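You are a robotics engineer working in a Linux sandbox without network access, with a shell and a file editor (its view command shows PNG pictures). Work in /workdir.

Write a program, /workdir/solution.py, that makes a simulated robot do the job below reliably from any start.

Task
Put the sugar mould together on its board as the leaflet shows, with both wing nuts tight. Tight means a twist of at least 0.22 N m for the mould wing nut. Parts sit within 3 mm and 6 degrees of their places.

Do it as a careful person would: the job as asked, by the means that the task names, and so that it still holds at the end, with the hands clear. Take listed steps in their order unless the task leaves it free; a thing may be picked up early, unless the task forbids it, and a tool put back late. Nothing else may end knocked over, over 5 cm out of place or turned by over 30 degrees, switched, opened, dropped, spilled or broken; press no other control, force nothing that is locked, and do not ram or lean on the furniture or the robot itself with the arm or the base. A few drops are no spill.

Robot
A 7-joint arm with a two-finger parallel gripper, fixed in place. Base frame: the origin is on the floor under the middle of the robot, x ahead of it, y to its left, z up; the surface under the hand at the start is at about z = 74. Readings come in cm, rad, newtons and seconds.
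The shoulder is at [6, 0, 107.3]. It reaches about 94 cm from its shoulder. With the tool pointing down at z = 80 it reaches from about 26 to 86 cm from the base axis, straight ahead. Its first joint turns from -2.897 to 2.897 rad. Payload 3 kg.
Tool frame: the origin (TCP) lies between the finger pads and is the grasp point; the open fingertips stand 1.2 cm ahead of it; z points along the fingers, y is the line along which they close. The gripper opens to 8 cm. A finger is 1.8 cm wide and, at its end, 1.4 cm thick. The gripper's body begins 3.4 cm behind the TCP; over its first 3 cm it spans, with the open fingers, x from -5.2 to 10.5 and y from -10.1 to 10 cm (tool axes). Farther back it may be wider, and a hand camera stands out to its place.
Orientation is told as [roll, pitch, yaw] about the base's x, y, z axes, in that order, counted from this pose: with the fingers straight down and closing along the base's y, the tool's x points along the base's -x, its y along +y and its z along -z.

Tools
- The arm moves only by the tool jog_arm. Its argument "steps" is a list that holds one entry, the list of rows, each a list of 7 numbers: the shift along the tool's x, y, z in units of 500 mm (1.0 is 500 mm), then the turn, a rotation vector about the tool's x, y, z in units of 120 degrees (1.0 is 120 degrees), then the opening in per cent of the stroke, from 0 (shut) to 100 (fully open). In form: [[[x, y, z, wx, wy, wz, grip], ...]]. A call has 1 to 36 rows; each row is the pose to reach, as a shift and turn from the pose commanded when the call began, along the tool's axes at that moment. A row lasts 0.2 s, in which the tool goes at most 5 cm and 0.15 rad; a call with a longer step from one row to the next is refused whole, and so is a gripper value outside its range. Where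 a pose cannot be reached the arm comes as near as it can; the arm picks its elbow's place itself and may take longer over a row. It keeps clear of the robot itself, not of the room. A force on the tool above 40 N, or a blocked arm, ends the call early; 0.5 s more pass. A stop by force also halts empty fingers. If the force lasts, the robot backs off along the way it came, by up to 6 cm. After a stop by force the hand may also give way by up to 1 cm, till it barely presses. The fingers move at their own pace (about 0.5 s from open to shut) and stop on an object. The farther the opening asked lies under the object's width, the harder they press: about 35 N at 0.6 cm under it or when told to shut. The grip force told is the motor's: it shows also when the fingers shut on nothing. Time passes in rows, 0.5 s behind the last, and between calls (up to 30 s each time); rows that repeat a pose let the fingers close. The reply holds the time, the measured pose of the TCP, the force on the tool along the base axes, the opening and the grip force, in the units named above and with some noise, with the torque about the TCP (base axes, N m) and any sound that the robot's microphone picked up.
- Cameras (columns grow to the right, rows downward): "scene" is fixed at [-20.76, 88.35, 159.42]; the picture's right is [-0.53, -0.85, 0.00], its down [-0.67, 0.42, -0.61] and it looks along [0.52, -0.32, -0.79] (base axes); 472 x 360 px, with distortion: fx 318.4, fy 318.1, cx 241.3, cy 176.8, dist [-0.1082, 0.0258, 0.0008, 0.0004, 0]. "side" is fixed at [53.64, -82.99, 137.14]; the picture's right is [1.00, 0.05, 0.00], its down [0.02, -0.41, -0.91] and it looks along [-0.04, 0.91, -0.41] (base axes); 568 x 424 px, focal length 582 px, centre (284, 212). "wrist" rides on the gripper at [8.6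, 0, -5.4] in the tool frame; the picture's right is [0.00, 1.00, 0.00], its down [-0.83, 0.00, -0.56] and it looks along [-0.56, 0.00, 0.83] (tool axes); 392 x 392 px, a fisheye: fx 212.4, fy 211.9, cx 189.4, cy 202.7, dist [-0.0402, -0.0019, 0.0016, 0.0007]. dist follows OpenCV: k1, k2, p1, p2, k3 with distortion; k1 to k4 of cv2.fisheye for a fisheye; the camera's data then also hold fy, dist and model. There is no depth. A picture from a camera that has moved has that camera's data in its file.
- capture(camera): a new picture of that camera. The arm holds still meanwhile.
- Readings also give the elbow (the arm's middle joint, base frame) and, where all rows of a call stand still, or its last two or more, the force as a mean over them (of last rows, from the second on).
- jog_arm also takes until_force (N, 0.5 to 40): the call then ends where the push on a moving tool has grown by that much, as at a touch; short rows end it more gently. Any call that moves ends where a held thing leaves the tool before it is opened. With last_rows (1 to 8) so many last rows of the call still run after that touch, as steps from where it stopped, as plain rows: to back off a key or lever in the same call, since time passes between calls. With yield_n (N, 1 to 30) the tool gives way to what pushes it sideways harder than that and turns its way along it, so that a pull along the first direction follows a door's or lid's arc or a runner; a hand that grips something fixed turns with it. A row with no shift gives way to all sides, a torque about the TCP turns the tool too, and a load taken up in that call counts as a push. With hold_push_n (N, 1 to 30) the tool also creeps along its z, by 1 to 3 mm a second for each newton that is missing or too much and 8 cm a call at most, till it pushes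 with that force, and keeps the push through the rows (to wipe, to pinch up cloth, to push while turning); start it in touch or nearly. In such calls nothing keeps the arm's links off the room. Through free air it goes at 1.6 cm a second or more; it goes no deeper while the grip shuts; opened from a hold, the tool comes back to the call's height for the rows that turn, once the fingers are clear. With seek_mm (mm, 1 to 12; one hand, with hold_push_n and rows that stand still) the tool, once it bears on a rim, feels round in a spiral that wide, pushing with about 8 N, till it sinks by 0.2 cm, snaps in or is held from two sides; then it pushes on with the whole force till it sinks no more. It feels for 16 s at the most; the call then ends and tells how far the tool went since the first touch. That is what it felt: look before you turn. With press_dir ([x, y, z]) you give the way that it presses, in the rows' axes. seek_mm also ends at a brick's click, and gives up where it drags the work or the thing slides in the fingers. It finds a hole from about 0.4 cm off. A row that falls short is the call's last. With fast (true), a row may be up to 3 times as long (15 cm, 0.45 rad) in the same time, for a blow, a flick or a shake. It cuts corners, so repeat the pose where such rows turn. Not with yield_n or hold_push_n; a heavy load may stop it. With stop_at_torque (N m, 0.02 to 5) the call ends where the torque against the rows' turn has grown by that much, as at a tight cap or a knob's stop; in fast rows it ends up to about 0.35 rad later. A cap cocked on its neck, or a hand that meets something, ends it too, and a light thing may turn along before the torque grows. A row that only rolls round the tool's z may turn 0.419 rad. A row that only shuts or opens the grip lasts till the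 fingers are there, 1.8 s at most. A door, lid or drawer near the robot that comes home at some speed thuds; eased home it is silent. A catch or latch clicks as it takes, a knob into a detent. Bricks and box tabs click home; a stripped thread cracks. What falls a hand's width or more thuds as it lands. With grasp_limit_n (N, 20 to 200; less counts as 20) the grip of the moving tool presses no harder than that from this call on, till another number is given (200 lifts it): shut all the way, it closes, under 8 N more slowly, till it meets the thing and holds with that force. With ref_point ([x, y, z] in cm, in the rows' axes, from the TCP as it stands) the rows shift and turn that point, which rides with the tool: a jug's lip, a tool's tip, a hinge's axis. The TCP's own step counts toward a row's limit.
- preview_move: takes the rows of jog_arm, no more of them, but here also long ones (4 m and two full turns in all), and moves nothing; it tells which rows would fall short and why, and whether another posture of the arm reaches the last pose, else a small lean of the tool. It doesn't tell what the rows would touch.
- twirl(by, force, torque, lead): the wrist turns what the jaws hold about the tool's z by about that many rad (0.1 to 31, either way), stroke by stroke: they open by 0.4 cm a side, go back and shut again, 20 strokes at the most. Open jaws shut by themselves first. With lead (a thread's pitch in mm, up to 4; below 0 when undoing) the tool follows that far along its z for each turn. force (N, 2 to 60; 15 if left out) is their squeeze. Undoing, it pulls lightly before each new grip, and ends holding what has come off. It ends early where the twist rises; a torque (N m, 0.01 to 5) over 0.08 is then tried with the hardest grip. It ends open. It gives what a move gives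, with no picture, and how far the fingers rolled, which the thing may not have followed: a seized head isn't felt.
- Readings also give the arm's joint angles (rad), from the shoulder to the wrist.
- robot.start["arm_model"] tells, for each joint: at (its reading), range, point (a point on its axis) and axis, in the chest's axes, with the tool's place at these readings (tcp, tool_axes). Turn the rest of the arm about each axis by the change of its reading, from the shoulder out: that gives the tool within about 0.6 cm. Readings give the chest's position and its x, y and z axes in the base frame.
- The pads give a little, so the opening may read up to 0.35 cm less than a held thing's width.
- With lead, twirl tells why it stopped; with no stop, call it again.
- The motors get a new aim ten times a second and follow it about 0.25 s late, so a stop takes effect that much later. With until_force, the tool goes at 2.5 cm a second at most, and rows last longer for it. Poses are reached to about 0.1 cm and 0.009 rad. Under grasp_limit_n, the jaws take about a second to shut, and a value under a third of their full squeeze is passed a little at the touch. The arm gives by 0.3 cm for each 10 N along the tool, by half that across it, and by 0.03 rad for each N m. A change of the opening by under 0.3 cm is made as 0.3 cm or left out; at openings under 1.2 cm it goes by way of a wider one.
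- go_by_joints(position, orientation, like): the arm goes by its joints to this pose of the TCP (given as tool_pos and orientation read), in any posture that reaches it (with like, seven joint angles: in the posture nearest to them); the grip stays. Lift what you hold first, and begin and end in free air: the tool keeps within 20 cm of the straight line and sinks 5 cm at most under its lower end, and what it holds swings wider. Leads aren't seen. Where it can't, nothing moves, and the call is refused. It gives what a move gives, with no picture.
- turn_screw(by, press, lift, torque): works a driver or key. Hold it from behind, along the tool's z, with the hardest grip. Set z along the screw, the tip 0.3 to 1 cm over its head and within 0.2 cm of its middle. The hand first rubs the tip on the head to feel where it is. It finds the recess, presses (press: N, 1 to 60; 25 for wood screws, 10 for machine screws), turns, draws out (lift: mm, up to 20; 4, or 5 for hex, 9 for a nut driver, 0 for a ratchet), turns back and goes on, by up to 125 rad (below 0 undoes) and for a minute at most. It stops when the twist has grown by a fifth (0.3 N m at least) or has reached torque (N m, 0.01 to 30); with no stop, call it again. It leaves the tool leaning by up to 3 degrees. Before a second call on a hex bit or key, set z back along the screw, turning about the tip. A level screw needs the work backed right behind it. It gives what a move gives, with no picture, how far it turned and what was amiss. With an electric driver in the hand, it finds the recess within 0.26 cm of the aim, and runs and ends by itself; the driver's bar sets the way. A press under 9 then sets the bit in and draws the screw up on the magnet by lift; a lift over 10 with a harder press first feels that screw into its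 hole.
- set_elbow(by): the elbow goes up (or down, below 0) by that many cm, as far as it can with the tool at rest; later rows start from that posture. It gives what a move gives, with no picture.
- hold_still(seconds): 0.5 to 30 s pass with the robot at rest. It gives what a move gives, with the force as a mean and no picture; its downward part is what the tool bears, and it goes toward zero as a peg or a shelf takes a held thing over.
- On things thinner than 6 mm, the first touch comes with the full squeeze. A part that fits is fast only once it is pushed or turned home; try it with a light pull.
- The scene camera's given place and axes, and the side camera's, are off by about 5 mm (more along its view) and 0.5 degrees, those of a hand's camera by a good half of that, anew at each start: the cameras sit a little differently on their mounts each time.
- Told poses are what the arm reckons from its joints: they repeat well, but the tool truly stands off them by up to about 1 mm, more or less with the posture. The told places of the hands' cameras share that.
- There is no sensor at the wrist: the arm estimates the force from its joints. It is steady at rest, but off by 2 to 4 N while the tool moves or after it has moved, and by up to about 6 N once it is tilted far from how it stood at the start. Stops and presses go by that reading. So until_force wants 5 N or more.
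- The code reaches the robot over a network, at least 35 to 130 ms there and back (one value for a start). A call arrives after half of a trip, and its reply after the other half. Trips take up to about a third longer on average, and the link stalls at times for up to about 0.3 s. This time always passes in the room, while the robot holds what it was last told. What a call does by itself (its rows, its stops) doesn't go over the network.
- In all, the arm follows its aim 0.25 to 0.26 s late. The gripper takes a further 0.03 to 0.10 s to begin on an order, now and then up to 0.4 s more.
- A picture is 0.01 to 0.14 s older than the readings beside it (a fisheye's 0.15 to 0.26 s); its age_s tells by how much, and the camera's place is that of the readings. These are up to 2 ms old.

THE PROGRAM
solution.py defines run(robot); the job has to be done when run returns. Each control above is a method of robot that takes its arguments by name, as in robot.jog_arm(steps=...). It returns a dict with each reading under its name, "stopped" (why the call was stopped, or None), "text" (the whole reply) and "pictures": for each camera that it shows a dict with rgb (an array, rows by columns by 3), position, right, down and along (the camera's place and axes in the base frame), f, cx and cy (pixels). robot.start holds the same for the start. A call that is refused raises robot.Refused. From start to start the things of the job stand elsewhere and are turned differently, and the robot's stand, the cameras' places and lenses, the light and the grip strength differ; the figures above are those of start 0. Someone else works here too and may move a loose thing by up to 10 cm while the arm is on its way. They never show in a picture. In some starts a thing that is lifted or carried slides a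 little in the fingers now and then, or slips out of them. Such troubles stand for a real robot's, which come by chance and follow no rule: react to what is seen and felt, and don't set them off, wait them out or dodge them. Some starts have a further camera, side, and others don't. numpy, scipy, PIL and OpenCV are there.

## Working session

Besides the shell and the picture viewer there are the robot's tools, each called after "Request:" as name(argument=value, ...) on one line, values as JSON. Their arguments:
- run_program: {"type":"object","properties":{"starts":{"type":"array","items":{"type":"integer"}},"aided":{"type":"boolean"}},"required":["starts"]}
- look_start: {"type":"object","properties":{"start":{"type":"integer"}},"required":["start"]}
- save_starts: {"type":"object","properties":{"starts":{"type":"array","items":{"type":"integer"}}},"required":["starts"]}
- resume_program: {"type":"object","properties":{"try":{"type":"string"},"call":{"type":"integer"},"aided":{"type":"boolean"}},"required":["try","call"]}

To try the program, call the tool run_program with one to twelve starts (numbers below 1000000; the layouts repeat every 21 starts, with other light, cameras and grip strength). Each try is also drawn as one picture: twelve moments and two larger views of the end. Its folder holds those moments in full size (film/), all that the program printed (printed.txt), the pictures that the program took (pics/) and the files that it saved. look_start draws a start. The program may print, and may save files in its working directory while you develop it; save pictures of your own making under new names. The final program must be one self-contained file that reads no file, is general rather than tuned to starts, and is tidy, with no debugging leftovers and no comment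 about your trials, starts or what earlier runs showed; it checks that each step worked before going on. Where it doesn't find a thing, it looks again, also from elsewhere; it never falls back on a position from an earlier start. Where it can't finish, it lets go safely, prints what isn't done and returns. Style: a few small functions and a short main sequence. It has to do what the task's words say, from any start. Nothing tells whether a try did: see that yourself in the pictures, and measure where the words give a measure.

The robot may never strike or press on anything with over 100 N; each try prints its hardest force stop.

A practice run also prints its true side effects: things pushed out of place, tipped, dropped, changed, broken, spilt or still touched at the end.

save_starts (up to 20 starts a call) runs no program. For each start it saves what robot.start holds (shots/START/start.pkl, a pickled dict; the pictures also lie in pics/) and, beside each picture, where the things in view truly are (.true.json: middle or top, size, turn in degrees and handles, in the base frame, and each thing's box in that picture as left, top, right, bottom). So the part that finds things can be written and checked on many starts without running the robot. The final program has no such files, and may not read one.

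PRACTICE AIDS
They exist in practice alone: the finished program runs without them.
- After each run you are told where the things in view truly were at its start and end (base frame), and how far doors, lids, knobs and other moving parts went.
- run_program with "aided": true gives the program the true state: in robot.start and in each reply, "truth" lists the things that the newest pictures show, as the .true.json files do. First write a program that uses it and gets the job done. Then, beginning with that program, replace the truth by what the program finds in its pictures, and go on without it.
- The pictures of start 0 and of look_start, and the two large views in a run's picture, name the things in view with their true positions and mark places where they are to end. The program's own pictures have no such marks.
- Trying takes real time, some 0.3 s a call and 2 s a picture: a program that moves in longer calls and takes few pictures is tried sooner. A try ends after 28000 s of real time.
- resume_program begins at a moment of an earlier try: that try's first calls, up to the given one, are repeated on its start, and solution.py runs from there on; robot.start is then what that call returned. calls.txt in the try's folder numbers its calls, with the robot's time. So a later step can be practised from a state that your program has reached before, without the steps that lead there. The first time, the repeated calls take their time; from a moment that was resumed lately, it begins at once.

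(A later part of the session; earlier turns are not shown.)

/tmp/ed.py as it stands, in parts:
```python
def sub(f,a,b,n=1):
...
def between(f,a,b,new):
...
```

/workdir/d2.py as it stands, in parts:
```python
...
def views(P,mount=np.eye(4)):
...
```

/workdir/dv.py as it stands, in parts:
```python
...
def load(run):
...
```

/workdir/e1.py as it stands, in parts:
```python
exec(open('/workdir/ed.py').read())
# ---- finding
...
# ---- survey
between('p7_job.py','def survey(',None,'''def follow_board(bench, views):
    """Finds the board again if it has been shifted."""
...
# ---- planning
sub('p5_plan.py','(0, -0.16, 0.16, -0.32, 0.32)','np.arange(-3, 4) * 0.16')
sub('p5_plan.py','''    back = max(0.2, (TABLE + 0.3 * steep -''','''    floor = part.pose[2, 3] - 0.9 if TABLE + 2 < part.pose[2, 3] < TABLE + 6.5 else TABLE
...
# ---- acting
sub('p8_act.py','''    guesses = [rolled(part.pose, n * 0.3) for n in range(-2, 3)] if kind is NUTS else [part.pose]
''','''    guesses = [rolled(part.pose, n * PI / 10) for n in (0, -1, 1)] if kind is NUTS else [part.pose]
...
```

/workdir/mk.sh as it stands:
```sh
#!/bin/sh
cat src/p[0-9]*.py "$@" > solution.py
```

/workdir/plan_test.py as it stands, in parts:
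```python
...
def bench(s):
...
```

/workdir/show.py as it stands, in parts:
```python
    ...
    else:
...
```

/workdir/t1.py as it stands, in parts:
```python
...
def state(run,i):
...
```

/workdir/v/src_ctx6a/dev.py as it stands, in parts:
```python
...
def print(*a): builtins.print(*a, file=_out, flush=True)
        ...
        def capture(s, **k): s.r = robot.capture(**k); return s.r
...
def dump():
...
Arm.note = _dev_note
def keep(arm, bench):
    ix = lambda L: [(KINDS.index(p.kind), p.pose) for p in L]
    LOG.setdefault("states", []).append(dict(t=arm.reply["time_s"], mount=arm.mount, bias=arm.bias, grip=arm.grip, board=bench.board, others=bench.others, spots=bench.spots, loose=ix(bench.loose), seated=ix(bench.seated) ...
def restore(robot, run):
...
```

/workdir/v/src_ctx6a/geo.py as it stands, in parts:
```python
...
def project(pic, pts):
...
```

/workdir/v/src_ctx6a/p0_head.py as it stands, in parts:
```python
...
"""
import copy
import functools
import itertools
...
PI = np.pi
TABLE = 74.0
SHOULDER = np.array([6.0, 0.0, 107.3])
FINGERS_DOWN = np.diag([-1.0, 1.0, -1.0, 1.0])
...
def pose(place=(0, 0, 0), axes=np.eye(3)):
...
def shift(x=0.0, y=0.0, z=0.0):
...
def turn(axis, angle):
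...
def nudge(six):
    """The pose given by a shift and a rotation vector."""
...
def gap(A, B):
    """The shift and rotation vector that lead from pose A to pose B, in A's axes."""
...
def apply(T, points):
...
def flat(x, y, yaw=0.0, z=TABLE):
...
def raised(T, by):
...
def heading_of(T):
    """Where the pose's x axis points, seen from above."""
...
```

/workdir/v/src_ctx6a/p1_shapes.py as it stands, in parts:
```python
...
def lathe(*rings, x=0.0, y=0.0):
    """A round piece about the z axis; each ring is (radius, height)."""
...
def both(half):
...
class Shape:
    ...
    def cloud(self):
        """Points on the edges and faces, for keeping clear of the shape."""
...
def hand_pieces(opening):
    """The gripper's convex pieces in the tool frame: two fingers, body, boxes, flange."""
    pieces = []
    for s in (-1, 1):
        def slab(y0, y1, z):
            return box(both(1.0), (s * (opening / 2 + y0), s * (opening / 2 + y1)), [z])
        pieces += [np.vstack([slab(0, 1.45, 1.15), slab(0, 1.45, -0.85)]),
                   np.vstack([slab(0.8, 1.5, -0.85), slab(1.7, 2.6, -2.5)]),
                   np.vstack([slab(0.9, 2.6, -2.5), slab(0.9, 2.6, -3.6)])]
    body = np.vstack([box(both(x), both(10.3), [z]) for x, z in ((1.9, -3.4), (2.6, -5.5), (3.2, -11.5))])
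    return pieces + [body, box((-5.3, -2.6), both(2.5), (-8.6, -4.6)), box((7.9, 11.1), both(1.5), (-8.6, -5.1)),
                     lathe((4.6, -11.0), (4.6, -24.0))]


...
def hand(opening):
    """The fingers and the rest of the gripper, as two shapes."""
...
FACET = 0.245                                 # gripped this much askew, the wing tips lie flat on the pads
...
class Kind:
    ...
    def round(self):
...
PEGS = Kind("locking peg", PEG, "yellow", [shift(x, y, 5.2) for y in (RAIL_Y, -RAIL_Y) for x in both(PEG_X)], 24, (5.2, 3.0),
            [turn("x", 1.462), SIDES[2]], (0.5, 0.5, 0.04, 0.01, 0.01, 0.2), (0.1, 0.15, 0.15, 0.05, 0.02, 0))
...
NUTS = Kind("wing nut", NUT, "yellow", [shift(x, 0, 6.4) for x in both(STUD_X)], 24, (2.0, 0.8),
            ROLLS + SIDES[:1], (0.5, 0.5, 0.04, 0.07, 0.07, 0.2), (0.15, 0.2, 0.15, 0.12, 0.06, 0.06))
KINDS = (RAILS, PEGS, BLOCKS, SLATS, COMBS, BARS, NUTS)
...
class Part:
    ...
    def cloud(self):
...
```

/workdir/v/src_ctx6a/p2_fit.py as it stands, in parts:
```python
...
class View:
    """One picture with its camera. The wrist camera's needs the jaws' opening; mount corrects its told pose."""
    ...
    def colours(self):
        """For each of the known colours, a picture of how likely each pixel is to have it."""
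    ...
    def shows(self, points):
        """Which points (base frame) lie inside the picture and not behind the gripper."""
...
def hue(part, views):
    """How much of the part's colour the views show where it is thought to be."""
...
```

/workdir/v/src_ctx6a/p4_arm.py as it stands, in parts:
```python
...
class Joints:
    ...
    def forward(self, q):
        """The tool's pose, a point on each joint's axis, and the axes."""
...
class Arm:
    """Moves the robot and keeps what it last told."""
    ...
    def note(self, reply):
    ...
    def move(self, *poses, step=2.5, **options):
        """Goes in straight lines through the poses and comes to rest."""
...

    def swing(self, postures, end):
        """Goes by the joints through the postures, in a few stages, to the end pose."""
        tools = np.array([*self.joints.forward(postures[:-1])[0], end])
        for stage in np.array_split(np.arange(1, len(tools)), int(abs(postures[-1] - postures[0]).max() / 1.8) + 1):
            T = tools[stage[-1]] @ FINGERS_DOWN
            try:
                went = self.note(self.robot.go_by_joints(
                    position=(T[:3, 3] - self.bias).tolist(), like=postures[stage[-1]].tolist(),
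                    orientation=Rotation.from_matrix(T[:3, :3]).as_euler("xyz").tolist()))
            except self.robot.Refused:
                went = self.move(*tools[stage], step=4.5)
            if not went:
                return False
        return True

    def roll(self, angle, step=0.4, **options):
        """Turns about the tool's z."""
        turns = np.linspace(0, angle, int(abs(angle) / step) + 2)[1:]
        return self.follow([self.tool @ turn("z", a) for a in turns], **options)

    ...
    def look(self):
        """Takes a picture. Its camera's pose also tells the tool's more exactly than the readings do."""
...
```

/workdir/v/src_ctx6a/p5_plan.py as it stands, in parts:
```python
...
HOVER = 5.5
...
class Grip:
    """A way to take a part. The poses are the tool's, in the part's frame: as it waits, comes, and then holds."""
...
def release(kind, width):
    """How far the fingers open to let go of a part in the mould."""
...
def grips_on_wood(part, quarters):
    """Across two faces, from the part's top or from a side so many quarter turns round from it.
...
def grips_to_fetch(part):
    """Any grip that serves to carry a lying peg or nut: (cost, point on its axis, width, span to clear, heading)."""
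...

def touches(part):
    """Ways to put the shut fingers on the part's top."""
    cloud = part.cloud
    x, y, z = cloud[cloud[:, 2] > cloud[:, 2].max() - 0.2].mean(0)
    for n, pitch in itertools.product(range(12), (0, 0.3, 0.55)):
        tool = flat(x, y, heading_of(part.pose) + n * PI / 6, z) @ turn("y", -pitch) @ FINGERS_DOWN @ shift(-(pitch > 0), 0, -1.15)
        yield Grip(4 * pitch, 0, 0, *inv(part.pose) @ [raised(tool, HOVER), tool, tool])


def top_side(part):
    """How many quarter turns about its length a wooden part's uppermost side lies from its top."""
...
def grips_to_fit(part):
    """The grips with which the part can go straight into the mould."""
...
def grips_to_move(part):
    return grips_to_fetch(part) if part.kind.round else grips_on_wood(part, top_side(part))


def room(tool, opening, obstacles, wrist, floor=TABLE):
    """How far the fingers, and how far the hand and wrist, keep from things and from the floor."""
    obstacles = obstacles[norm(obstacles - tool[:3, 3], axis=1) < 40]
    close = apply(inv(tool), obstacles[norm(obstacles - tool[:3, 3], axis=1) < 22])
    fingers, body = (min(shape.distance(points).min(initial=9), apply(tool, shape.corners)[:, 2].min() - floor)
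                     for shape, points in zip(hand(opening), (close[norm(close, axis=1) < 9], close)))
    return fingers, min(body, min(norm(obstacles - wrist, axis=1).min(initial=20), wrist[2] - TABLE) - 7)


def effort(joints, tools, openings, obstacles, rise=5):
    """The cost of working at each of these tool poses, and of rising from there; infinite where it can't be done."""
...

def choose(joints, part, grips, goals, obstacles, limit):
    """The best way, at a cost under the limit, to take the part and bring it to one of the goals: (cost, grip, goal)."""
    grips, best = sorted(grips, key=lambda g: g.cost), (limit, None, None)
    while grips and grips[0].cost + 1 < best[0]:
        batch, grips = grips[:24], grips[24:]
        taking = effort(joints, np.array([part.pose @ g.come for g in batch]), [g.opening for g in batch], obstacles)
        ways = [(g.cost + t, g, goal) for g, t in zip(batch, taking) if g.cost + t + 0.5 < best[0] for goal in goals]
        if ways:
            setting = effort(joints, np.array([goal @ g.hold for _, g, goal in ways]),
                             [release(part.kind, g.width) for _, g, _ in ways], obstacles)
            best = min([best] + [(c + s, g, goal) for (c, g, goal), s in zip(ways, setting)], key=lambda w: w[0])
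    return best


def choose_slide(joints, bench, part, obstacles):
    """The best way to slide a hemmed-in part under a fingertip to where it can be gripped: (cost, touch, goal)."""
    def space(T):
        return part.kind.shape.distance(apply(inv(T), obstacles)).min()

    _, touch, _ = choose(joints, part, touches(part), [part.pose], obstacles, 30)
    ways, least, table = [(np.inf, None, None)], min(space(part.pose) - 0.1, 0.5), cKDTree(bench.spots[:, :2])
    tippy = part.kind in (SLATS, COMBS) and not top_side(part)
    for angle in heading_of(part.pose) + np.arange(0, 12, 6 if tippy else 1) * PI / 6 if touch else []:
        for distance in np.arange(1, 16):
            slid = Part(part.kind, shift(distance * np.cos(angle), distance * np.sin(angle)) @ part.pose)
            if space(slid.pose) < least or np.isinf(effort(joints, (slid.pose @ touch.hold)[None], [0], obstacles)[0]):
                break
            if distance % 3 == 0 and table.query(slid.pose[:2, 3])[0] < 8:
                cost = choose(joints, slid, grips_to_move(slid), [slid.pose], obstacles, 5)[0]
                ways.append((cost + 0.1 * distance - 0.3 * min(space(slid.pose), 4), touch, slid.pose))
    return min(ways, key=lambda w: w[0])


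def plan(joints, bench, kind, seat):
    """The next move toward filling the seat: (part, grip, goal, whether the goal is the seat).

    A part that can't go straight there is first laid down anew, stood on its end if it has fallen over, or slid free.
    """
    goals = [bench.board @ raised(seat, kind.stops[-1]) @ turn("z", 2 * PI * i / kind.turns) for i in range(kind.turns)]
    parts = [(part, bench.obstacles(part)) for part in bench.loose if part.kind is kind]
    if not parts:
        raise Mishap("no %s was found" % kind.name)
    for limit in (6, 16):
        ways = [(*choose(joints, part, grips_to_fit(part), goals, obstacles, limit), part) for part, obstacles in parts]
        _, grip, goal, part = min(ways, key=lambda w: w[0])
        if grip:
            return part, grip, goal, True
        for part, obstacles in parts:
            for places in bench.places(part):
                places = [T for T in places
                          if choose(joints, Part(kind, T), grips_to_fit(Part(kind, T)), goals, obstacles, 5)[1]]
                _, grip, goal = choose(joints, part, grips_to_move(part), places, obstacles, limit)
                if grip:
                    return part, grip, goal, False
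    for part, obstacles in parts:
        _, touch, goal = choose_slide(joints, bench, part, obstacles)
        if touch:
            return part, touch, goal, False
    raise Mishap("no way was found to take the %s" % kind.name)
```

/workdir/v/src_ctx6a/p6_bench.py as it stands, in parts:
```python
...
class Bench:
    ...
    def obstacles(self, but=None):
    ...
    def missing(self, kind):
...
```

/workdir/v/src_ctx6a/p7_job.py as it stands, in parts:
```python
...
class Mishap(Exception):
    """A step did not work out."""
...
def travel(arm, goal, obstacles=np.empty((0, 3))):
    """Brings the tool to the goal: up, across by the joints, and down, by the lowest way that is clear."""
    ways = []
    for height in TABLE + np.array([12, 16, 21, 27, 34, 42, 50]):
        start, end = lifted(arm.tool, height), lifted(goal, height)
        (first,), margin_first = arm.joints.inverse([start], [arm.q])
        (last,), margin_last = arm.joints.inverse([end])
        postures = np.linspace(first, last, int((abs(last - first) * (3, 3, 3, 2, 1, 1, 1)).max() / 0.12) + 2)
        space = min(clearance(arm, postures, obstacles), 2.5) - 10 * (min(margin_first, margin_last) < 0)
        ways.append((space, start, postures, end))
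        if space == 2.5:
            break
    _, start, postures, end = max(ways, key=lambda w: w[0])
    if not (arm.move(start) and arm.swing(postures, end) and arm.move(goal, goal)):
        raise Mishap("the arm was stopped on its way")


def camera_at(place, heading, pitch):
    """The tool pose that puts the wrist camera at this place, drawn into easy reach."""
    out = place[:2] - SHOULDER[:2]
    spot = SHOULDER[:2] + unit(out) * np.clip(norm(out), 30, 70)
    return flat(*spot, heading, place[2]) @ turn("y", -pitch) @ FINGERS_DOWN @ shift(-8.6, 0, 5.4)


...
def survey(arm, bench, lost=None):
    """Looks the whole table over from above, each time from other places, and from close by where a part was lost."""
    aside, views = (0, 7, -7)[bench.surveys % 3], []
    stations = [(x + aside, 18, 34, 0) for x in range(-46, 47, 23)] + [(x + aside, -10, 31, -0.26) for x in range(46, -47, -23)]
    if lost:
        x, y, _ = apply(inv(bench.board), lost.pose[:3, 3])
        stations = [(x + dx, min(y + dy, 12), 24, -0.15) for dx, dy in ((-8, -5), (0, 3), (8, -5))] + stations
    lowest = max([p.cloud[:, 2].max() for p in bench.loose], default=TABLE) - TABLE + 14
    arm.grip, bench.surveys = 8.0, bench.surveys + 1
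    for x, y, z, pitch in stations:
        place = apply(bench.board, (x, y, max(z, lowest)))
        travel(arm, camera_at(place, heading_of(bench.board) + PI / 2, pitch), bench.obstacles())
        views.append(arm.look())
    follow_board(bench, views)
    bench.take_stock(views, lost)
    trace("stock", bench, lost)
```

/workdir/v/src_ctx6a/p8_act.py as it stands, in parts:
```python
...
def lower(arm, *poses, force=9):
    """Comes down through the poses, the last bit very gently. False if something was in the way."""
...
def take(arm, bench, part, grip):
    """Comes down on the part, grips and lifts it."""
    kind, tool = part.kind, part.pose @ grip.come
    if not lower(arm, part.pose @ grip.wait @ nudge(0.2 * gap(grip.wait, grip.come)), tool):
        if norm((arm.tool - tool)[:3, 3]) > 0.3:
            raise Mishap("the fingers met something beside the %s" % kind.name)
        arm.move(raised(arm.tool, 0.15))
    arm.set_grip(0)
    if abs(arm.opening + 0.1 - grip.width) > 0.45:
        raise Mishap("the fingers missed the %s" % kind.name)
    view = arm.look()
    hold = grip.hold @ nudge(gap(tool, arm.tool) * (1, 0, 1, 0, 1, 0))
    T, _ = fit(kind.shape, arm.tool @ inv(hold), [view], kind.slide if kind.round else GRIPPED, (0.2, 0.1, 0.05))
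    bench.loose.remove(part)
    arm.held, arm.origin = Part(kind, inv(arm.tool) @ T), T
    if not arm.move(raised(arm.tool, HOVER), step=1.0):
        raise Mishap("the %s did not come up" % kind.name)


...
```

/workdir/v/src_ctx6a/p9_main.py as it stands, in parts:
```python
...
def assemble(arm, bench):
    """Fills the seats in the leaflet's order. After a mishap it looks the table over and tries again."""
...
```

```bash
cd /workdir; cat > /tmp/e.py <<'E'
exec(open('/workdir/ed.py').read())
sub('p0_head.py','import copy\n','import contextlib\nimport copy\n')
sub('p1_shapes.py','lathe((4.6, -11.0), (4.6, -24.0))]','lathe((4.6, -11.0), (5.2, -16.0), (5.2, -27.5))]')
sub('p1_shapes.py','two fingers, body, boxes, flange','two fingers, body, boxes, the arm\'s last link')
sub('p5_plan.py',"axis=1) < 22])","axis=1) < 32])")
between('p4_arm.py','    def swing(','    def roll(','''    def swing(self, postures, end):
        """Goes by the joints through the postures to the end pose, in stages as short as it takes."""
        T, half = end @ FINGERS_DOWN, len(postures) // 2
        if abs(postures[-1] - postures[0]).max() < 1.8:
            with contextlib.suppress(self.robot.Refused):
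                return self.note(self.robot.go_by_joints(
                    position=(T[:3, 3] - self.bias).tolist(), like=postures[-1].tolist(),
                    orientation=Rotation.from_matrix(T[:3, :3]).as_euler("xyz").tolist()))
        if half < 2:
            return self.move(end)
        return self.swing(postures[:half + 1], self.joints.forward(postures)[0][half]) and self.swing(postures[half:], end)

''')
sub('p7_job.py','''    if not (arm.move(start) and arm.swing(postures, end) and arm.move(goal, goal)):
''','''    arm.move(start)
    if arm.reply["stopped"] or not (arm.swing(postures, end) and arm.move(goal, goal)):
''')
sub('p7_job.py','np.clip(norm(out), 30, 70)','np.clip(norm(out), 30, 68)')
sub('p7_job.py','''        travel(arm, camera_at(place, heading_of(bench.board) + PI / 2, pitch), bench.obstacles())
''','''        with contextlib.suppress(Mishap):
            travel(arm, camera_at(place, heading_of(bench.board) + PI / 2, pitch), bench.obstacles())
''')
# skim grips
sub('p5_plan.py','''def touches(part):''','''def fingertips_at(place, heading, pitch):
    """The tool pose that brings the lower end of the fingers to this place."""
    return flat(*place[:2], heading, place[2]) @ turn("y", -pitch) @ FINGERS_DOWN @ shift(-0.85 * np.sign(pitch), 0, -1.15)


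def grips_to_scoop(part):
    """A lying peg by its ends, or a nut by its wing tips, with the fingertips on the table."""
    axis, middle, width, skews = (2, -1.4, 6.0, [0]) if part.kind is PEGS else (0, 1.65, 4.0, both(FACET))
    (x, y, z), heading = apply(part.pose, (0, 0, middle)), np.arctan2(*part.pose[1::-1, axis])
    for end, skew, pitch, play in itertools.product(both(PI / 2), skews, np.arange(-2, 5) * 0.18, (1.4, 0.7)):
        tool = raised(fingertips_at((x, y, TABLE), heading + end + skew, pitch), 0.1 + 0.15 * abs(pitch))
        cost = 0.5 + 2 * abs(pitch) + 0.4 / play + 100 * (z > TABLE + 1.2)
        yield Grip(cost, width, width + play, *inv(part.pose) @ [raised(tool, HOVER), tool, tool])


def touches(part):''')
sub('p5_plan.py','''    x, y, z = cloud[cloud[:, 2] > cloud[:, 2].max() - 0.2].mean(0)
''','''    top = cloud[cloud[:, 2] > cloud[:, 2].max() - 0.2].mean(0)
''')
sub('p5_plan.py','''flat(x, y, heading_of(part.pose) + n * PI / 6, z) @ turn("y", -pitch) @ FINGERS_DOWN @ shift(-(pitch > 0), 0, -1.15)''','''fingertips_at(top, heading_of(part.pose) + n * PI / 6, pitch)''')
sub('p5_plan.py','''    return grips_to_fetch(part) if part.kind.round else grips_on_wood(part, top_side(part))''','''    return [*grips_to_fetch(part), *grips_to_scoop(part)] if part.kind.round else grips_on_wood(part, top_side(part))''')
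between('p5_plan.py','def choose(','def choose_slide','''def choose(joints, part, grips, goals, obstacles, limit, surcharges=itertools.repeat(0)):
    """The best way, at a cost under the limit, to take the part and bring it to one of the goals: (cost, grip, goal)."""
    grips, best = sorted(grips, key=lambda g: g.cost), (limit, None, None)
    while grips and grips[0].cost + 1 < best[0]:
        batch, grips = grips[:24], grips[24:]
        taking = effort(joints, np.array([part.pose @ g.come for g in batch]), [g.opening for g in batch], obstacles)
        ways = [(g.cost + t + s, g, goal) for g, t in zip(batch, taking) for goal, s in zip(goals, surcharges)
                if g.cost + t + s + 0.5 < best[0]]
        if ways:
            setting = effort(joints, np.array([goal @ g.hold for _, g, goal in ways]),
                             [release(part.kind, g.width) for _, g, _ in ways], obstacles)
            best = min([best] + [(c + s, g, goal) for (c, g, goal), s in zip(ways, setting)], key=lambda w: w[0])
    return best


''')
sub('p5_plan.py','''                places = [T for T in places
                          if choose(joints, Part(kind, T), grips_to_fit(Part(kind, T)), goals, obstacles, 5)[1]]
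                _, grip, goal = choose(joints, part, grips_to_move(part), places, obstacles, limit)
''','''                onward = [choose(joints, Part(kind, T), grips_to_fit(Part(kind, T)), goals, obstacles, 5) for T in places]
                surcharges = [cost - 2.5 if grip else np.inf for cost, grip, _ in onward]
                _, grip, goal = choose(joints, part, grips_to_move(part), places, obstacles, limit, surcharges)
''')
sub('p5_plan.py','grips[0].cost + 1 < best[0]','grips[0].cost + 1 < best[0]')
sub('p5_plan.py','cost - 2.5 if grip','cost - 1.5 if grip')
sub('p8_act.py','''    kind, tool = part.kind, part.pose @ grip.come
    if not lower(arm, part.pose @ grip.wait @ nudge(0.2 * gap(grip.wait, grip.come)), tool):
        if norm((arm.tool - tool)[:3, 3]) > 0.3:
            raise Mishap("the fingers met something beside the %s" % kind.name)
        arm.move(raised(arm.tool, 0.15))
''','''    kind, tool = part.kind, part.pose @ grip.come
    scoops = apply(tool, hand(grip.opening)[0].corners)[:, 2].min() < TABLE + 0.15
    lower(arm, part.pose @ grip.wait @ nudge(0.2 * gap(grip.wait, grip.come)), raised(tool, -0.45 * scoops))
    trace("reached", (arm.tool - tool)[:3, 3], arm.reply["contact_force"])
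    if norm((arm.tool - tool)[:3, 3]) > 0.4:
        raise Mishap("the fingers met something beside the %s" % kind.name)
''')
sub('dev.py','def keep(arm, bench):','''_init = Arm.__init__
def _dev_init(self, robot):
    class R:
        def __getattr__(s, k): return getattr(robot, k)
        def go_by_joints(s, **k):
            try: return robot.go_by_joints(**k)
            except robot.Refused as e: print("    NOTE refused", str(e)[:150], np.array(k["position"]), np.array(k["like"])); raise
    _init(self, R())
Arm.__init__ = _dev_init
def keep(arm, bench):''')
E
python /tmp/e.py; cat plan_test.py; cat > t12.py <<'E'
"t12.py RUN:time ... : offline plan from the logged state nearest after that time"
exec(open('t1.py').read())
def trace(*a): pass
for a in sys.argv[1:]:
    r,t=a.split(':'); SS=pickle.load(open(glob.glob("runs/%s*/log.pkl"%r)[0],"rb"))["states"]; i=min(range(len(SS)),key=lambda i:abs(SS[i]['t']-float(t))); b=state(r,i)
    kind=[k for k in KINDS if b.missing(k)][0]; t0=time.time()
    try:
        p,g,goal,direct=plan(J,b,kind,kind.seats[-b.missing(kind)]); T=p.pose@g.hold; U=goal@g.hold
        print(a,i,kind.name,'direct' if direct else 'relay' if g.width else 'SLIDE','cost %.1f w %.1f'%(g.cost,g.width),'at',apply(inv(b.board),p.pose[:3,3]).round(1),'r %.0f'%norm(p.pose[:2,3]-SHOULDER[:2]),'pick z',T[:3,2].round(2),'set',U[:3,3].round(1),U[:3,2].round(2),'%.1fs'%(time.time()-t0))
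    except Mishap as e: print(a,i,e,[(apply(inv(b.board),p.pose[:3,3]).round(1),'r %.0f'%norm(p.pose[:2,3]-SHOULDER[:2])) for p in b.loose if p.kind is kind])
E
python t12.py 034_start10:1074 034_start29:738 034_start63:350 034_start65:320 034_start68:1474 034_start68:1583 034_start72:1800 034_start74:317 034_start65:1875
```

```text
exec(open('t5.py').read())
F=pickle.load(open('found.pkl','rb'))
def bench(s):
    B,o,L=F[s]; b=Bench(B); b.others=o; b.loose=[Part(KINDS[k],T) for k,T in L]
    b.spots=apply(B,box(np.arange(-60,60.),np.arange(-18,36.),[0])); return b
def go(s,b):
    line=''; t=time.time()
    for k in KINDS:
        for seat in k.seats[len(k.seats)-b.missing(k):]:
            try:
                for _ in range(4):
                    p,g,goal,direct=plan(J,b,k,seat)
                    if g.cost>4: line+='\n    %.1f '%g.cost+where(b,p)
                    if direct: break
                    if not g.width: line+='\n    SLIDE '+where(b,p)+' by %s'%(inv(b.board)@(goal-p.pose))[:2,3].round(1)
                    else: line+=' [%s %.1f]'%(k.name.split()[1],g.cost)
                    p.pose=goal
            except Mishap as e: p=[p for p in b.loose if p.kind is k][0]; line+='\n    NO WAY '+where(b,p)
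            b.loose.remove(p); b.seated.append(Part(k,seat))
    print(s,'%.0fs'%(time.time()-t),line,flush=True)
for s in sys.argv[1:]: go(s,state(s.split(':')[0],int(s.split(':')[1])) if ':' in s else bench(int(s)))
034_start10:1074 19 wing nut SLIDE cost 0.0 w 0.0 at [ 0.1 14.2  0.8] r 75 pick z [-0. -0. -1.] set [82.2  4.4 76.8] [-0. -0. -1.] 91.1s
034_start29:738 14 cross slat relay cost 1.1 w 2.8 at [55.7 -7.5  0.4] r 56 pick z [ 0.14  0.36 -0.92] set [56.5 36.7 81.4] [ 0.91 -0.16 -0.39] 9.6s
034_start63:350 6 locking peg relay cost 1.5 w 6.0 at [52.2 12.1  0.9] r 85 pick z [ 0.3   0.19 -0.94] set [44.5 27.4 75.5] [ 0.29  0.2  -0.94] 11.6s
034_start65:320 5 locking peg relay cost 0.8 w 6.0 at [11.4 16.6  0.9] r 62 pick z [ 0.  0. -1.] set [ 37.5 -45.   75.2] [-0.  0. -1.] 20.5s
034_start68:1474 25 wing nut relay cost 0.8 w 4.0 at [ 2.  15.1  0.8] r 63 pick z [ 0.  0. -1.] set [44.6 35.7 81.6] [-0.04  0.05 -1.  ] 46.9s
034_start68:1583 26 wing nut relay cost 0.8 w 4.0 at [ 3.1 16.4  0.8] r 64 pick z [-0. -0. -1.] set [44.7 35.7 81.6] [-0.08  0.07 -0.99] 51.0s
034_start72:1800 21 no way was found to take the wing nut [(array([55.4, 32.2,  0.8]), 'r 93')]
034_start74:317 5 locking peg relay cost 1.1 w 6.0 at [34.5  0.6  0.9] r 53 pick z [ 0. -0. -1.] set [75.3  7.6 75.2] [-0.  0. -1.] 17.2s
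034_start65:1875 26 wing nut direct cost 1.7 w 4.1 at [-13.3   5.1   7.6] r 57 pick z [ 0.34  0.25 -0.91] set [51.3 -1.5 82.6] [ 0.5   0.87 -0.  ] 1.9s
```

```bash
cd /workdir; sed -n 334,345p runs/034_start72/log.txt | cut -c1-200; cat > t13.py <<'E'
exec(open('t1.py').read())
for r in sys.argv[1:]:
    SS=pickle.load(open(glob.glob("runs/%s*/log.pkl"%r)[0],"rb"))["states"]; last=None
    for S in SS:
        now=[(tuple(T[:3,3].round(0)),round(norm(T[:2,3]-SHOULDER[:2])),T[:3,2].round(1).tolist()) for k,T in S['loose'] if k==6]
        if now!=last: print(r,S['t'],[(list(map(float,a)),b,c) for a,b,c in now])
        last=now
E
python t13.py 034_start72 033_start72; python show.py 034_start72 148 149 z=1.3 c=2
```

```text
    tight 35.80 [0.33, 0.38, 1.2] 2.01 -0.08
    #136 locate_mould MOULD 0.47 [ 0.03 -0.04  0.06] [ 0  1 -4]
    #136 inspect NUT 0.55 [ 0.    0.   -0.06] [0 0 6]
    nut -0.06 0.55
wing nut cost 2.0 t 1101.4 RELAY w 1.45 4.2 [0.01 0.93 0.7 ] [ 0.36 -0.93  0.  ] call 694
    #137 approach NUT 0.00 [-0.01 -0.    0.  ] [ 0 -1  0]
    #137 approach NUT 0.00 [0. 0. 0.] [0 0 0]
    #137 approach NUT 0.00 [ 0. -0. -0.] [ 0 -1  0]
MISHAP the wing nut is no longer where it was 1130.2 [87.57 20.9  81.31] 4.21 call 698
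    stock wing nut [56.16 31.42  0.81] up [ 0.15  0.99 -0.02]
MISHAP no way was found to take the wing nut 1189.4 [ 5.21 63.22 97.77] 8.0 call 753
    #160 pin_down NUT 0.73 [ 0.24 -0.   -0.09] [ -5 -62  67]
034_start72 82.6 [([78.0, 3.0, 75.0], 72, [-0.7, 0.7, 0.0]), ([87.0, 21.0, 75.0], 84, [0.5, -0.9, 0.0])]
034_start72 1101.4 [([87.0, 21.0, 75.0], 84, [0.5, -0.9, 0.0])]
034_start72 1712.7 [([97.0, 21.0, 75.0], 93, [0.0, -1.0, -0.0])]
033_start72 86.5 [([78.0, 3.0, 75.0], 72, [-0.8, 0.7, 0.0]), ([87.0, 21.0, 75.0], 84, [0.5, -0.9, -0.0])]
033_start72 1367.7 [([87.0, 21.0, 75.0], 84, [0.5, -0.9, -0.0]), ([22.0, 52.0, 75.0], 55, [0.9, 0.3, 0.0])]
033_start72 1428.3 [([22.0, 52.0, 75.0], 55, [0.9, 0.3, 0.0]), ([47.0, 31.0, 81.0], 51, [0.7, 0.7, -0.0])]
033_start72 1561.7 [([22.0, 52.0, 75.0], 55, [1.0, 0.3, 0.0])]
```

View /workdir/v/a.jpg

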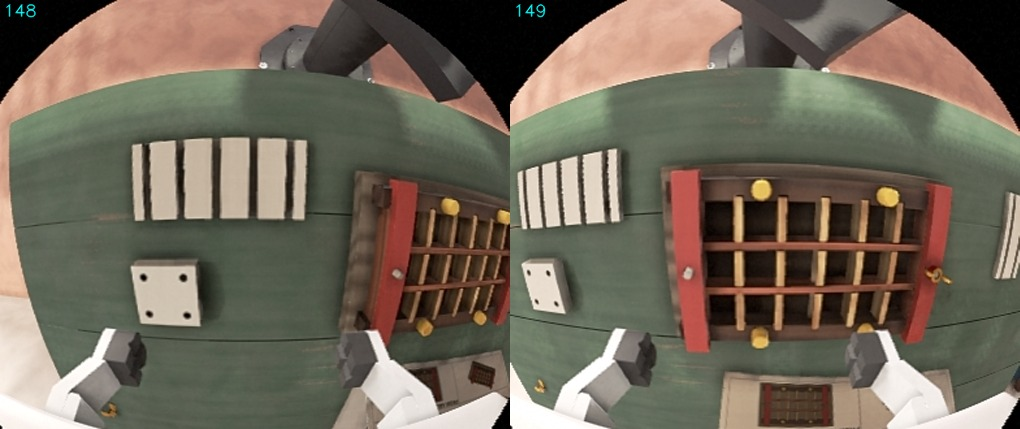

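```bash
cd /workdir; cat > t14.py <<'E'
exec(open('t1.py').read())
run='034_start72'; P=load(run); a=[p for p in state(run,0).loose if p.kind is NUTS][1]; b=[p for p in state(run,-1).loose if p.kind is NUTS][0]
out=[]
for i,p in enumerate(P[:140]):
    v=views([p],p['mount'])[0]
    if v.shows(np.array([a.pose[:3,3],b.pose[:3,3]])).all(): out.append('%d:%.0fs %.1f/%.1f'%(i,p['t'],hue(a,[v]),hue(b,[v])))
print(*out,sep='; ')
E
python t14.py; grep -n "cost" runs/034_start72/log.txt | cut -c1-110 | head -24
```

```text
1:10s 0.2/0.0; 2:16s 0.4/0.0; 11:58s 1.0/0.0; 12:61s 1.0/0.0; 13:66s 0.8/0.0; 33:216s 0.8/0.0; 35:232s 0.7/0.0; 36:242s 0.7/0.0; 53:426s 0.7/0.0; 54:432s 1.0/0.0; 72:556s 0.9/0.0; 92:678s 0.7/0.0; 137:1130s 0.0/0.6; 138:1130s 0.0/1.0
4:side rail cost 0.3 t 82.6 direct w 2.2 3.7 [0.  0.  2.9] [ 0.  0. -1.] call 73
17:side rail cost 0.3 t 126.4 direct w 2.2 3.7 [0.  0.  2.9] [ 0.  0. -1.] call 96
33:locking peg cost 0.3 t 165.5 direct w 1.8 3.3 [-0.    0.71  0.81] [ 0.   -0.76 -0.64] call 127
43:locking peg cost 1.3 t 208.6 direct w 1.8 2.6 [0.   0.52 0.77] [-0.   -0.96 -0.3 ] call 150
56:locking peg cost 0.3 t 260.0 RELAY w 1.8 3.2 [0.   0.48 0.91] [-0. -1. -0.] call 183
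61:locking peg cost 0.3 t 294.0 direct w 1.8 3.3 [0.   0.66 0.77] [-0.   -0.76 -0.64] call 202
74:locking peg cost 1.0 t 342.8 RELAY w 0.9 2.3 [-0.    0.71 -1.29] [ 0. -1.  0.] call 234
79:locking peg cost 1.7 t 377.9 direct w 1.8 3.3 [-0.    0.42  0.91] [ 0. -1.  0.] call 251
92:end block cost 0.3 t 426.3 direct w 2.4 3.9 [0.  0.  2.5] [ 0.  0. -1.] call 285
112:end block cost 0.3 t 470.1 direct w 2.4 3.9 [0.  0.  2.5] [ 0.  0. -1.] call 316
129:cross slat cost 0.3 t 508.8 direct w 0.79 2.3 [0.  0.  2.5] [ 0.  0. -1.] call 341
142:cross slat cost 0.3 t 545.8 direct w 0.79 2.3 [0.  0.  2.5] [ 0.  0. -1.] call 363
152:cross slat cost 0.3 t 579.5 direct w 0.79 2.3 [0.  0.  2.5] [ 0.  0. -1.] call 381
168:cross slat cost 0.3 t 616.5 direct w 0.79 2.3 [0.  0.  2.5] [ 0.  0. -1.] call 408
182:cross slat cost 0.3 t 644.0 direct w 0.79 2.3 [0.  0.  2.5] [ 0.  0. -1.] call 426
200:long comb cost 1.7 t 678.4 direct w 0.79 2.3 [-2.1  0.   2.7] [-0.39  0.   -0.92] call 447
217:long comb cost 1.7 t 717.9 direct w 0.79 2.3 [-2.1  0.   2.7] [-0.39  0.   -0.92] call 477
238:clamp bar cost 2.3 t 777.7 direct w 2.6 4.4 [0.   0.   2.28] [-0.2   0.   -0.98] call 513
251:clamp bar cost 2.3 t 806.9 direct w 2.6 4.4 [0.   0.   2.28] [ 0.2  -0.   -0.98] call 534
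261:wing nut cost 0.3 t 832.7 direct w 4.1 5.6 [-0.04  0.91  1.82] [ 0.16 -0.76 -0.62] call 550
338:wing nut cost 2.0 t 1101.4 RELAY w 1.45 4.2 [0.01 0.93 0.7 ] [ 0.36 -0.93  0.  ] call 694
```

```bash
cd /workdir; sed -n 694,699p runs/034_start72/calls.txt | tr '\n' ';'; cat > src/x9.py <<'E'
def run(robot):
    arm, bench = restore(robot, "034")
    nut = bench.loose[0]
    def peek():
        pic = robot.capture(camera="scene")["pictures"]["scene"]; v = View(pic); y = v.colours["yellow"]
        out = []
        for p in (nut.pose[:3, 3], np.array([97, 21, 74.8])):
            u, w = v.project(p[None])[0].astype(int); out.append(round(float(y[w - 7:w + 8, u - 7:u + 8].sum()), 1))
        builtins.print(arm.reply["time_s"], arm.tool[:3, 3].round(1), out)
    note = Arm.note
    def n2(self, reply):
        ok = note(self, reply); peek(); return ok
    Arm.note = n2
    peek()
    part, grip, goal, direct = plan(arm.joints, bench, NUTS, NUTS.seats[1])
    peek()
    arm.grip = grip.opening; travel(arm, part.pose @ grip.wait, bench.obstacles())
    dump()
E
sh mk.sh src/dev.py src/x9.py
```

```text
694 1101.4 s jog_arm;695 1125.8 s jog_arm;696 1127.9 s go_by_joints;697 1130.2 s jog_arm;698 1130.3 s capture;699 1130.5 s capture;
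```

Request:
resume_program(try="034_start72", call=694)

```text
start 72: the program ran to its end; ended at 1138 s after 8 calls; force stops 0; side effects: none; picture: runs/036_start72/film.png
truly, at the start (base frame, cm): side rail middle [16.1, 54.7, 75.6], turned 41.0 degrees; end block middle [56.4, 27.3, 75.4], turned -58.0 degrees; long comb middle [4.0, 63.4, 75.8], turned 44.0 degrees; red clamp bar middle [15.7, 32.9, 75.0], turned 40.0 degrees; side rail middle [12.2, 58.7, 75.6], turned 43.0 degrees; end block middle [71.0, 28.6, 75.4], turned 135.0 degrees; long comb middle [5.3, 75.7, 75.4], turned 30.0 degrees; red clamp bar middle [32.6, 19.0, 75.0], turned 45.0 degrees; cross slat middle [47.9, -4.6, 75.4], turned -131.0 degrees; cross slat middle [81.8, 8.9, 75.4], turned -144.0 degrees; cross slat middle [51.9, 8.1, 75.8], turned -46.0 degrees; cross slat middle [54.7, 5.2, 75.8], turned -46.0 degrees; cross slat middle [58.1, -7.6, 75.4], turned -129.0 degrees; yellow locking peg middle [71.9, 1.2, 74.7], turned 22.0 degrees; yellow locking peg middle [70.4, 40.7, 74.7], turned -52.0 degrees; yellow locking peg middle [65.3, -2.6, 74.7], turned -108.0 degrees
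truly, at the end (base frame, cm): side rail middle [29.4, 32.2, 77.6], turned -45.0 degrees; end block middle [44.6, 28.4, 77.8], turned 135.0 degrees; long comb middle [33.4, 36.1, 77.8], turned -45.0 degrees; red clamp bar middle [25.5, 47.4, 79.4], turned -45.0 degrees; side rail middle [40.7, 43.4, 77.6], turned 135.0 degrees; end block middle [25.5, 47.3, 77.8], turned -45.0 degrees; long comb middle [36.8, 39.4, 77.8], turned -44.0 degrees; red clamp bar middle [44.5, 28.4, 79.4], turned -45.0 degrees; cross slat middle [41.1, 31.9, 77.8], turned -45.0 degrees; cross slat middle [32.1, 40.8, 77.8], turned 135.0 degrees; cross slat middle [38.1, 34.9, 77.8], turned -45.0 degrees; cross slat middle [35.1, 37.8, 77.8], turned -45.0 degrees; cross slat middle [29.1, 43.7, 77.8], turned -45.0 degrees; yellow locking peg middle [36.2, 47.8, 77.9], turned -125.0 degrees; yellow locking peg middle [33.9, 27.8, 77.9], turned 150.0 degrees; yellow locking peg middle [45.1, 38.9, 77.9], turned 104.0 degrees
1101.4 [25.5 47.2 87.7] [12.1, 0.0]
1101.4 [25.5 47.2 87.7] [11.4, 0.0]
1133.3 [25.5 47.2 95. ] [11.2, 0.0]
1135.6 [81.  19.  94.9] [13.3, 0.0]
1138.1 [87.5 21.  81.3] [0.0, 0.0]
```

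```bash
cd /workdir
cat > src/xs.py <<'E'
def run(robot):
    arm, bench = restore(robot, "034")
    _install = install
    def once(*a):
        _install(*a); raise StopIteration
    def short(arm, bench, nut): print("would screw"); arm.look()
    globals().update(install=once, screw_down=short)
    try: assemble(arm, bench)
    except StopIteration: builtins.print("done")
    except Mishap as e: builtins.print("NOT DONE", e)
    finally: dump()
E
sh mk.sh src/dev.py src/xs.py
```

```text
(no output)
```

Request:
resume_program(try="034_start65", call=212)

```text
start 65: the program ran to its end; ended at 421 s after 54 calls; force stops 0; side effects: none; picture: runs/037_start65/film.png
truly, at the start (base frame, cm): side rail middle [56.9, 33.8, 75.6], turned -3.0 degrees; end block middle [53.8, -8.6, 75.4], turned -91.0 degrees; long comb middle [48.6, 52.1, 75.8], turned 3.0 degrees; red clamp bar middle [35.7, 25.3, 75.0], turned -12.0 degrees; side rail middle [47.2, 41.6, 75.6], turned -6.0 degrees; end block middle [63.5, -16.8, 75.4], turned -89.0 degrees; long comb middle [46.6, 64.1, 75.4], turned -2.0 degrees; red clamp bar middle [37.6, -0.4, 75.0], turned -1.0 degrees; cross slat middle [41.3, -14.8, 75.8], turned -85.0 degrees; cross slat middle [30.7, -8.2, 75.4], turned -176.0 degrees; cross slat middle [42.0, -22.8, 75.8], turned -85.0 degrees; cross slat middle [42.3, -26.8, 75.8], turned -85.0 degrees; cross slat middle [82.5, -31.7, 75.4], turned -159.0 degrees; yellow locking peg middle [68.2, -0.7, 74.7], turned -174.0 degrees; yellow locking peg middle [42.0, -42.8, 74.7], turned 80.0 degrees; yellow locking peg middle [33.2, -34.8, 74.7], turned 14.0 degrees
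truly, at the end (base frame, cm): side rail middle [59.5, 11.9, 77.6], turned 90.0 degrees; end block middle [53.8, -8.6, 75.4], turned -91.0 degrees; long comb middle [48.6, 52.1, 75.8], turned 3.0 degrees; red clamp bar middle [35.7, 25.3, 75.0], turned -12.0 degrees; side rail middle [43.6, 12.0, 77.6], turned -90.0 degrees; end block middle [63.5, -16.8, 75.4], turned -89.0 degrees; long comb middle [46.6, 64.1, 75.4], turned -2.0 degrees; red clamp bar middle [37.6, -0.4, 75.0], turned -1.0 degrees; cross slat middle [41.3, -14.8, 75.8], turned -85.0 degrees; cross slat middle [30.7, -8.2, 75.4], turned -176.0 degrees; cross slat middle [42.0, -22.8, 75.8], turned -85.0 degrees; cross slat middle [42.3, -26.8, 75.8], turned -85.0 degrees; cross slat middle [82.5, -31.7, 75.4], turned -159.0 degrees; yellow locking peg middle [43.7, 5.7, 77.9], turned -75.0 degrees; yellow locking peg middle [59.5, 5.6, 77.9], turned -128.0 degrees; yellow locking peg middle [59.4, 18.3, 77.9], turned -126.0 degrees
done
```

Request:
resume_program(try="034_start68", call=958)

```text
start 68: the program ran to its end; ended at 1679 s after 44 calls; force stops 0; side effects: none; picture: runs/038_start68/film.png
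truly, at the start (base frame, cm): side rail middle [11.8, 57.2, 75.6], turned 44.0 degrees; end block middle [72.0, 26.9, 75.4], turned 133.0 degrees; long comb middle [2.3, 77.2, 75.4], turned 51.0 degrees; red clamp bar middle [12.2, 38.6, 75.0], turned 36.0 degrees; side rail middle [6.5, 59.4, 75.6], turned 46.0 degrees; end block middle [63.1, 32.4, 75.4], turned -137.0 degrees; long comb middle [9.4, 69.7, 75.8], turned 43.0 degrees; red clamp bar middle [25.8, 20.2, 75.0], turned 49.0 degrees; cross slat middle [73.8, 12.4, 75.4], turned -16.0 degrees; cross slat middle [66.1, 0.2, 75.4], turned -130.0 degrees; cross slat middle [47.4, 9.6, 75.8], turned -53.0 degrees; cross slat middle [49.9, 6.5, 75.8], turned -53.0 degrees; cross slat middle [52.3, 3.3, 75.8], turned -53.0 degrees; yellow locking peg middle [57.3, 41.2, 74.7], turned 156.0 degrees; yellow locking peg middle [70.2, 34.1, 74.7], turned 85.0 degrees; yellow locking peg middle [81.5, 27.6, 74.7], turned -37.0 degrees
truly, at the end (base frame, cm): side rail middle [25.9, 35.7, 77.6], turned -45.0 degrees; end block middle [22.0, 50.8, 77.8], turned -45.0 degrees; long comb middle [29.9, 39.6, 77.8], turned -45.0 degrees; red clamp bar middle [22.1, 50.7, 79.4], turned 135.0 degrees; side rail middle [37.1, 46.9, 77.6], turned 135.0 degrees; end block middle [41.1, 31.9, 77.8], turned 135.0 degrees; long comb middle [33.3, 43.0, 77.8], turned -45.0 degrees; red clamp bar middle [41.0, 31.9, 79.4], turned 135.0 degrees; cross slat middle [28.6, 44.3, 77.8], turned -45.0 degrees; cross slat middle [25.6, 47.2, 77.8], turned -45.0 degrees; cross slat middle [37.5, 35.4, 77.8], turned -45.0 degrees; cross slat middle [34.6, 38.3, 77.8], turned -45.0 degrees; cross slat middle [31.6, 41.3, 77.8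], turned -45.0 degrees; yellow locking peg middle [41.5, 42.5, 77.9], turned -75.0 degrees; yellow locking peg middle [21.5, 40.2, 77.9], turned 1.0 degrees; yellow locking peg middle [32.6, 51.4, 77.9], turned -90.0 degrees
done
```

Request:
resume_program(try="034_start29", call=493)

```text
start 29: the program ran to its end; ended at 828 s after 44 calls; force stops 0; side effects: none; picture: runs/039_start29/film.png
truly, at the start (base frame, cm): side rail middle [7.9, 61.6, 75.6], turned 44.0 degrees; end block middle [49.7, 30.9, 75.4], turned 87.0 degrees; long comb middle [-2.8, 70.2, 75.8], turned 48.0 degrees; red clamp bar middle [7.0, 40.8, 75.0], turned 48.0 degrees; side rail middle [4.4, 64.6, 75.6], turned 45.0 degrees; end block middle [68.7, 30.0, 75.4], turned 154.0 degrees; long comb middle [0.0, 81.9, 75.4], turned 52.0 degrees; red clamp bar middle [24.9, 24.4, 75.0], turned 39.0 degrees; cross slat middle [39.4, 18.9, 75.8], turned -45.0 degrees; cross slat middle [42.2, 16.1, 75.8], turned -45.0 degrees; cross slat middle [39.3, 4.1, 75.4], turned 45.0 degrees; cross slat middle [62.2, 0.2, 75.4], turned -22.0 degrees; cross slat middle [50.7, 7.6, 75.8], turned -45.0 degrees; yellow locking peg middle [58.8, 8.2, 74.7], turned -140.0 degrees; yellow locking peg middle [50.8, 48.6, 74.7], turned 109.0 degrees; yellow locking peg middle [70.5, 17.5, 74.7], turned 90.0 degrees
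truly, at the end (base frame, cm): side rail middle [22.3, 39.3, 77.6], turned -45.0 degrees; end block middle [37.5, 35.5, 77.8], turned 135.0 degrees; long comb middle [-2.8, 70.2, 75.8], turned 48.0 degrees; red clamp bar middle [7.0, 40.8, 75.0], turned 48.0 degrees; side rail middle [33.5, 50.6, 77.6], turned 135.0 degrees; end block middle [18.5, 54.4, 77.8], turned -45.0 degrees; long comb middle [0.0, 81.9, 75.4], turned 52.0 degrees; red clamp bar middle [24.9, 24.4, 75.0], turned 39.0 degrees; cross slat middle [27.8, 44.9, 77.8], turned -45.0 degrees; cross slat middle [25.0, 47.8, 77.8], turned -45.0 degrees; cross slat middle [30.8, 41.9, 77.8], turned 135.0 degrees; cross slat middle [33.9, 39.0, 77.8], turned 135.0 degrees; cross slat middle [21.9, 50.8, 77.8], turned -45.0 degrees; yellow locking peg middle [17.9, 43.7, 77.9], turned -105.0 degrees; yellow locking peg middle [26.8, 34.8, 77.9], turned -120.0 degrees; yellow locking peg middle [38.0, 46.1, 77.9], turned -90.0 degrees
done
```

```bash
cd /workdir; for r in 037 038 039; do echo $r; grep -v "check_hold\|locate_mould" runs/${r}_*/log.txt | cut -c1-170; done; python show.py 038_start68 1 2 3 4 5 6 w=9 z=1.1 tcp=1 fit=0; cp v/a.jpg v/b.jpg; python show.py 039_start29 2 3 4 5 z=0.9 c=4; python - <<'E'
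import cv2,numpy as np
a=cv2.imread('/workdir/v/a.jpg');b=cv2.imread('/workdir/v/b.jpg'); a=cv2.resize(a,(b.shape[1],a.shape[0]*b.shape[1]//a.shape[1])); cv2.imwrite('/workdir/v/a.jpg',np.vstack([b,a]))
E
```

```text
037
locking peg cost 0.8 t 320.0 RELAY w 6.0 7.4 [ 0.    0.38 -1.36] [-0.   -0.99 -0.11] call 0
    #0 approach PEG 0.73 [ 0.02 -0.01  0.02] [-1 -3  0]
    !! t=346.0 stopped in row 18: the force on the tool changed by as much as was ask [] [-3.4, -0.9, 0.4] 7.41
    reached [0.07 0.04 0.06] [-3.4, -0.9, 0.4]
    #1 take PEG 0.67 [-0.02 -0.03 -0.01] [36  8  0]
    !! t=362.4 stopped in row 7: the force on the tool changed by as much as was aske [] [-0.5, -1.2, -0.1] 5.95
locking peg cost 0.5 t 366.5 direct w 1.8 3.3 [0.   0.68 0.71] [-0.   -0.84 -0.55] call 18
    #3 approach PEG 0.78 [ 0.01  0.04 -0.16] [ -6 -11  -1]
    reached [ 0.03 -0.09 -0.03] [-1.8, -0.9, -0.1]
    #4 take PEG 0.68 [-0.03 -0.04  0.01] [ 5 -1  0]
    down -0.11 [ 0.01  0.   -0.11 -1.36  2.24 -1.33]
    #8 inspect PEG 0.64 [-0.03  0.    0.01] [0 0 0]
    seat [-0.03  0.    0.01 -0.04  0.08 -0.  ] 0.64
038
wing nut cost 0.8 t 1583.2 RELAY w 4.0 5.4 [0.08 0.36 1.65] [-0.2  -0.98 -0.01] call 0
    #0 approach NUT 0.63 [ 0.04  0.01 -0.02] [17 -9 63]
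    #0 approach NUT 0.27 [-0.17 -0.03  0.04] [   3 -104   13]
    #0 approach NUT 0.47 [ 0.24 -0.1   0.01] [67 57 -3]
    !! t=1623.5 stopped in row 17: the force on the tool changed by as much as was ask [] [-0.1, 0.6, 3.3] 5.4
    reached [-0.03 -0.08  0.2 ] [-0.1, 0.6, 3.3]
    #1 take NUT 0.58 [-0.01  0.02 -0.03] [-21  36  22]
wing nut cost 0.3 t 1645.0 direct w 4.1 5.6 [-0.05  0.44  1.44] [-0.16 -0.76 -0.62] call 23
    #3 approach NUT 0.67 [ 0.05 -0.03  0.01] [-16 -10   2]
    #3 approach NUT 0.48 [-0.12  0.01 -0.02] [ 10 -28  45]
    #3 approach NUT 0.60 [ 0.17 -0.14 -0.  ] [ 10  46 -47]
    reached [-0.06 -0.03  0.06] [0.3, 1.1, 2.6]
    #4 take NUT 0.67 [ 0.05 -0.02  0.01] [18 -9  4]
    down 0.02 [ 0.04  0.02  0.02 -1.95  3.61  0.15]
would screw
039
cross slat cost 1.1 t 738.5 RELAY w 2.8 4.3 [0.  1.2 1.4] [-0.39 -0.92  0.  ] call 0
    #0 approach SLAT 0.94 [-0.07 -0.03  0.02] [ 0 -2 -1]
    !! t=759.0 stopped in row 19: the force on the tool changed by as much as was ask [] [-0.1, -1.2, -0.2] 4.32
    reached [-0.03 -0.01 -0.02] [-0.1, -1.2, -0.2]
    #1 take SLAT 0.81 [-0.03  0.07  0.03] [-3 -1 -1]
cross slat cost 1.0 t 781.8 direct w 0.79 2.3 [ 1.  -0.   2.6] [-0.2   0.   -0.98] call 21
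    #3 approach SLAT 0.86 [-0.   -0.   -0.11] [-4  0  0]
    reached [ 0.05 -0.04 -0.03] [-0.9, -2.9, 2.0]
    #4 take SLAT 0.80 [-0.01 -0.02  0.01] [ 2  0 -5]
    !! t=818.7 stopped in row 10: the force on the tool changed by as much as was ask [] [0.1, 0.1, -1.3] 0.72
    down 0.95 [0.05 0.01 0.95 3.74 3.95 4.2 ]
    !! t=824.2 stopped in row 2: it sank and bears again, or is held from two sides;  ['the tool went since the first touch: [-0.08, -0.09, -0.78]'] [-0.7, 0.3, -0.6] 0.7
    felt -0.11 [-0.11 -0.07 -0.11 -0.31  0.67  3.09]
    #8 inspect SLAT 0.96 [ 0.01 -0.04 -0.01] [1 0 2]
    seat [ 0.01 -0.04 -0.01  1.03 -0.3   2.37] 0.96
```

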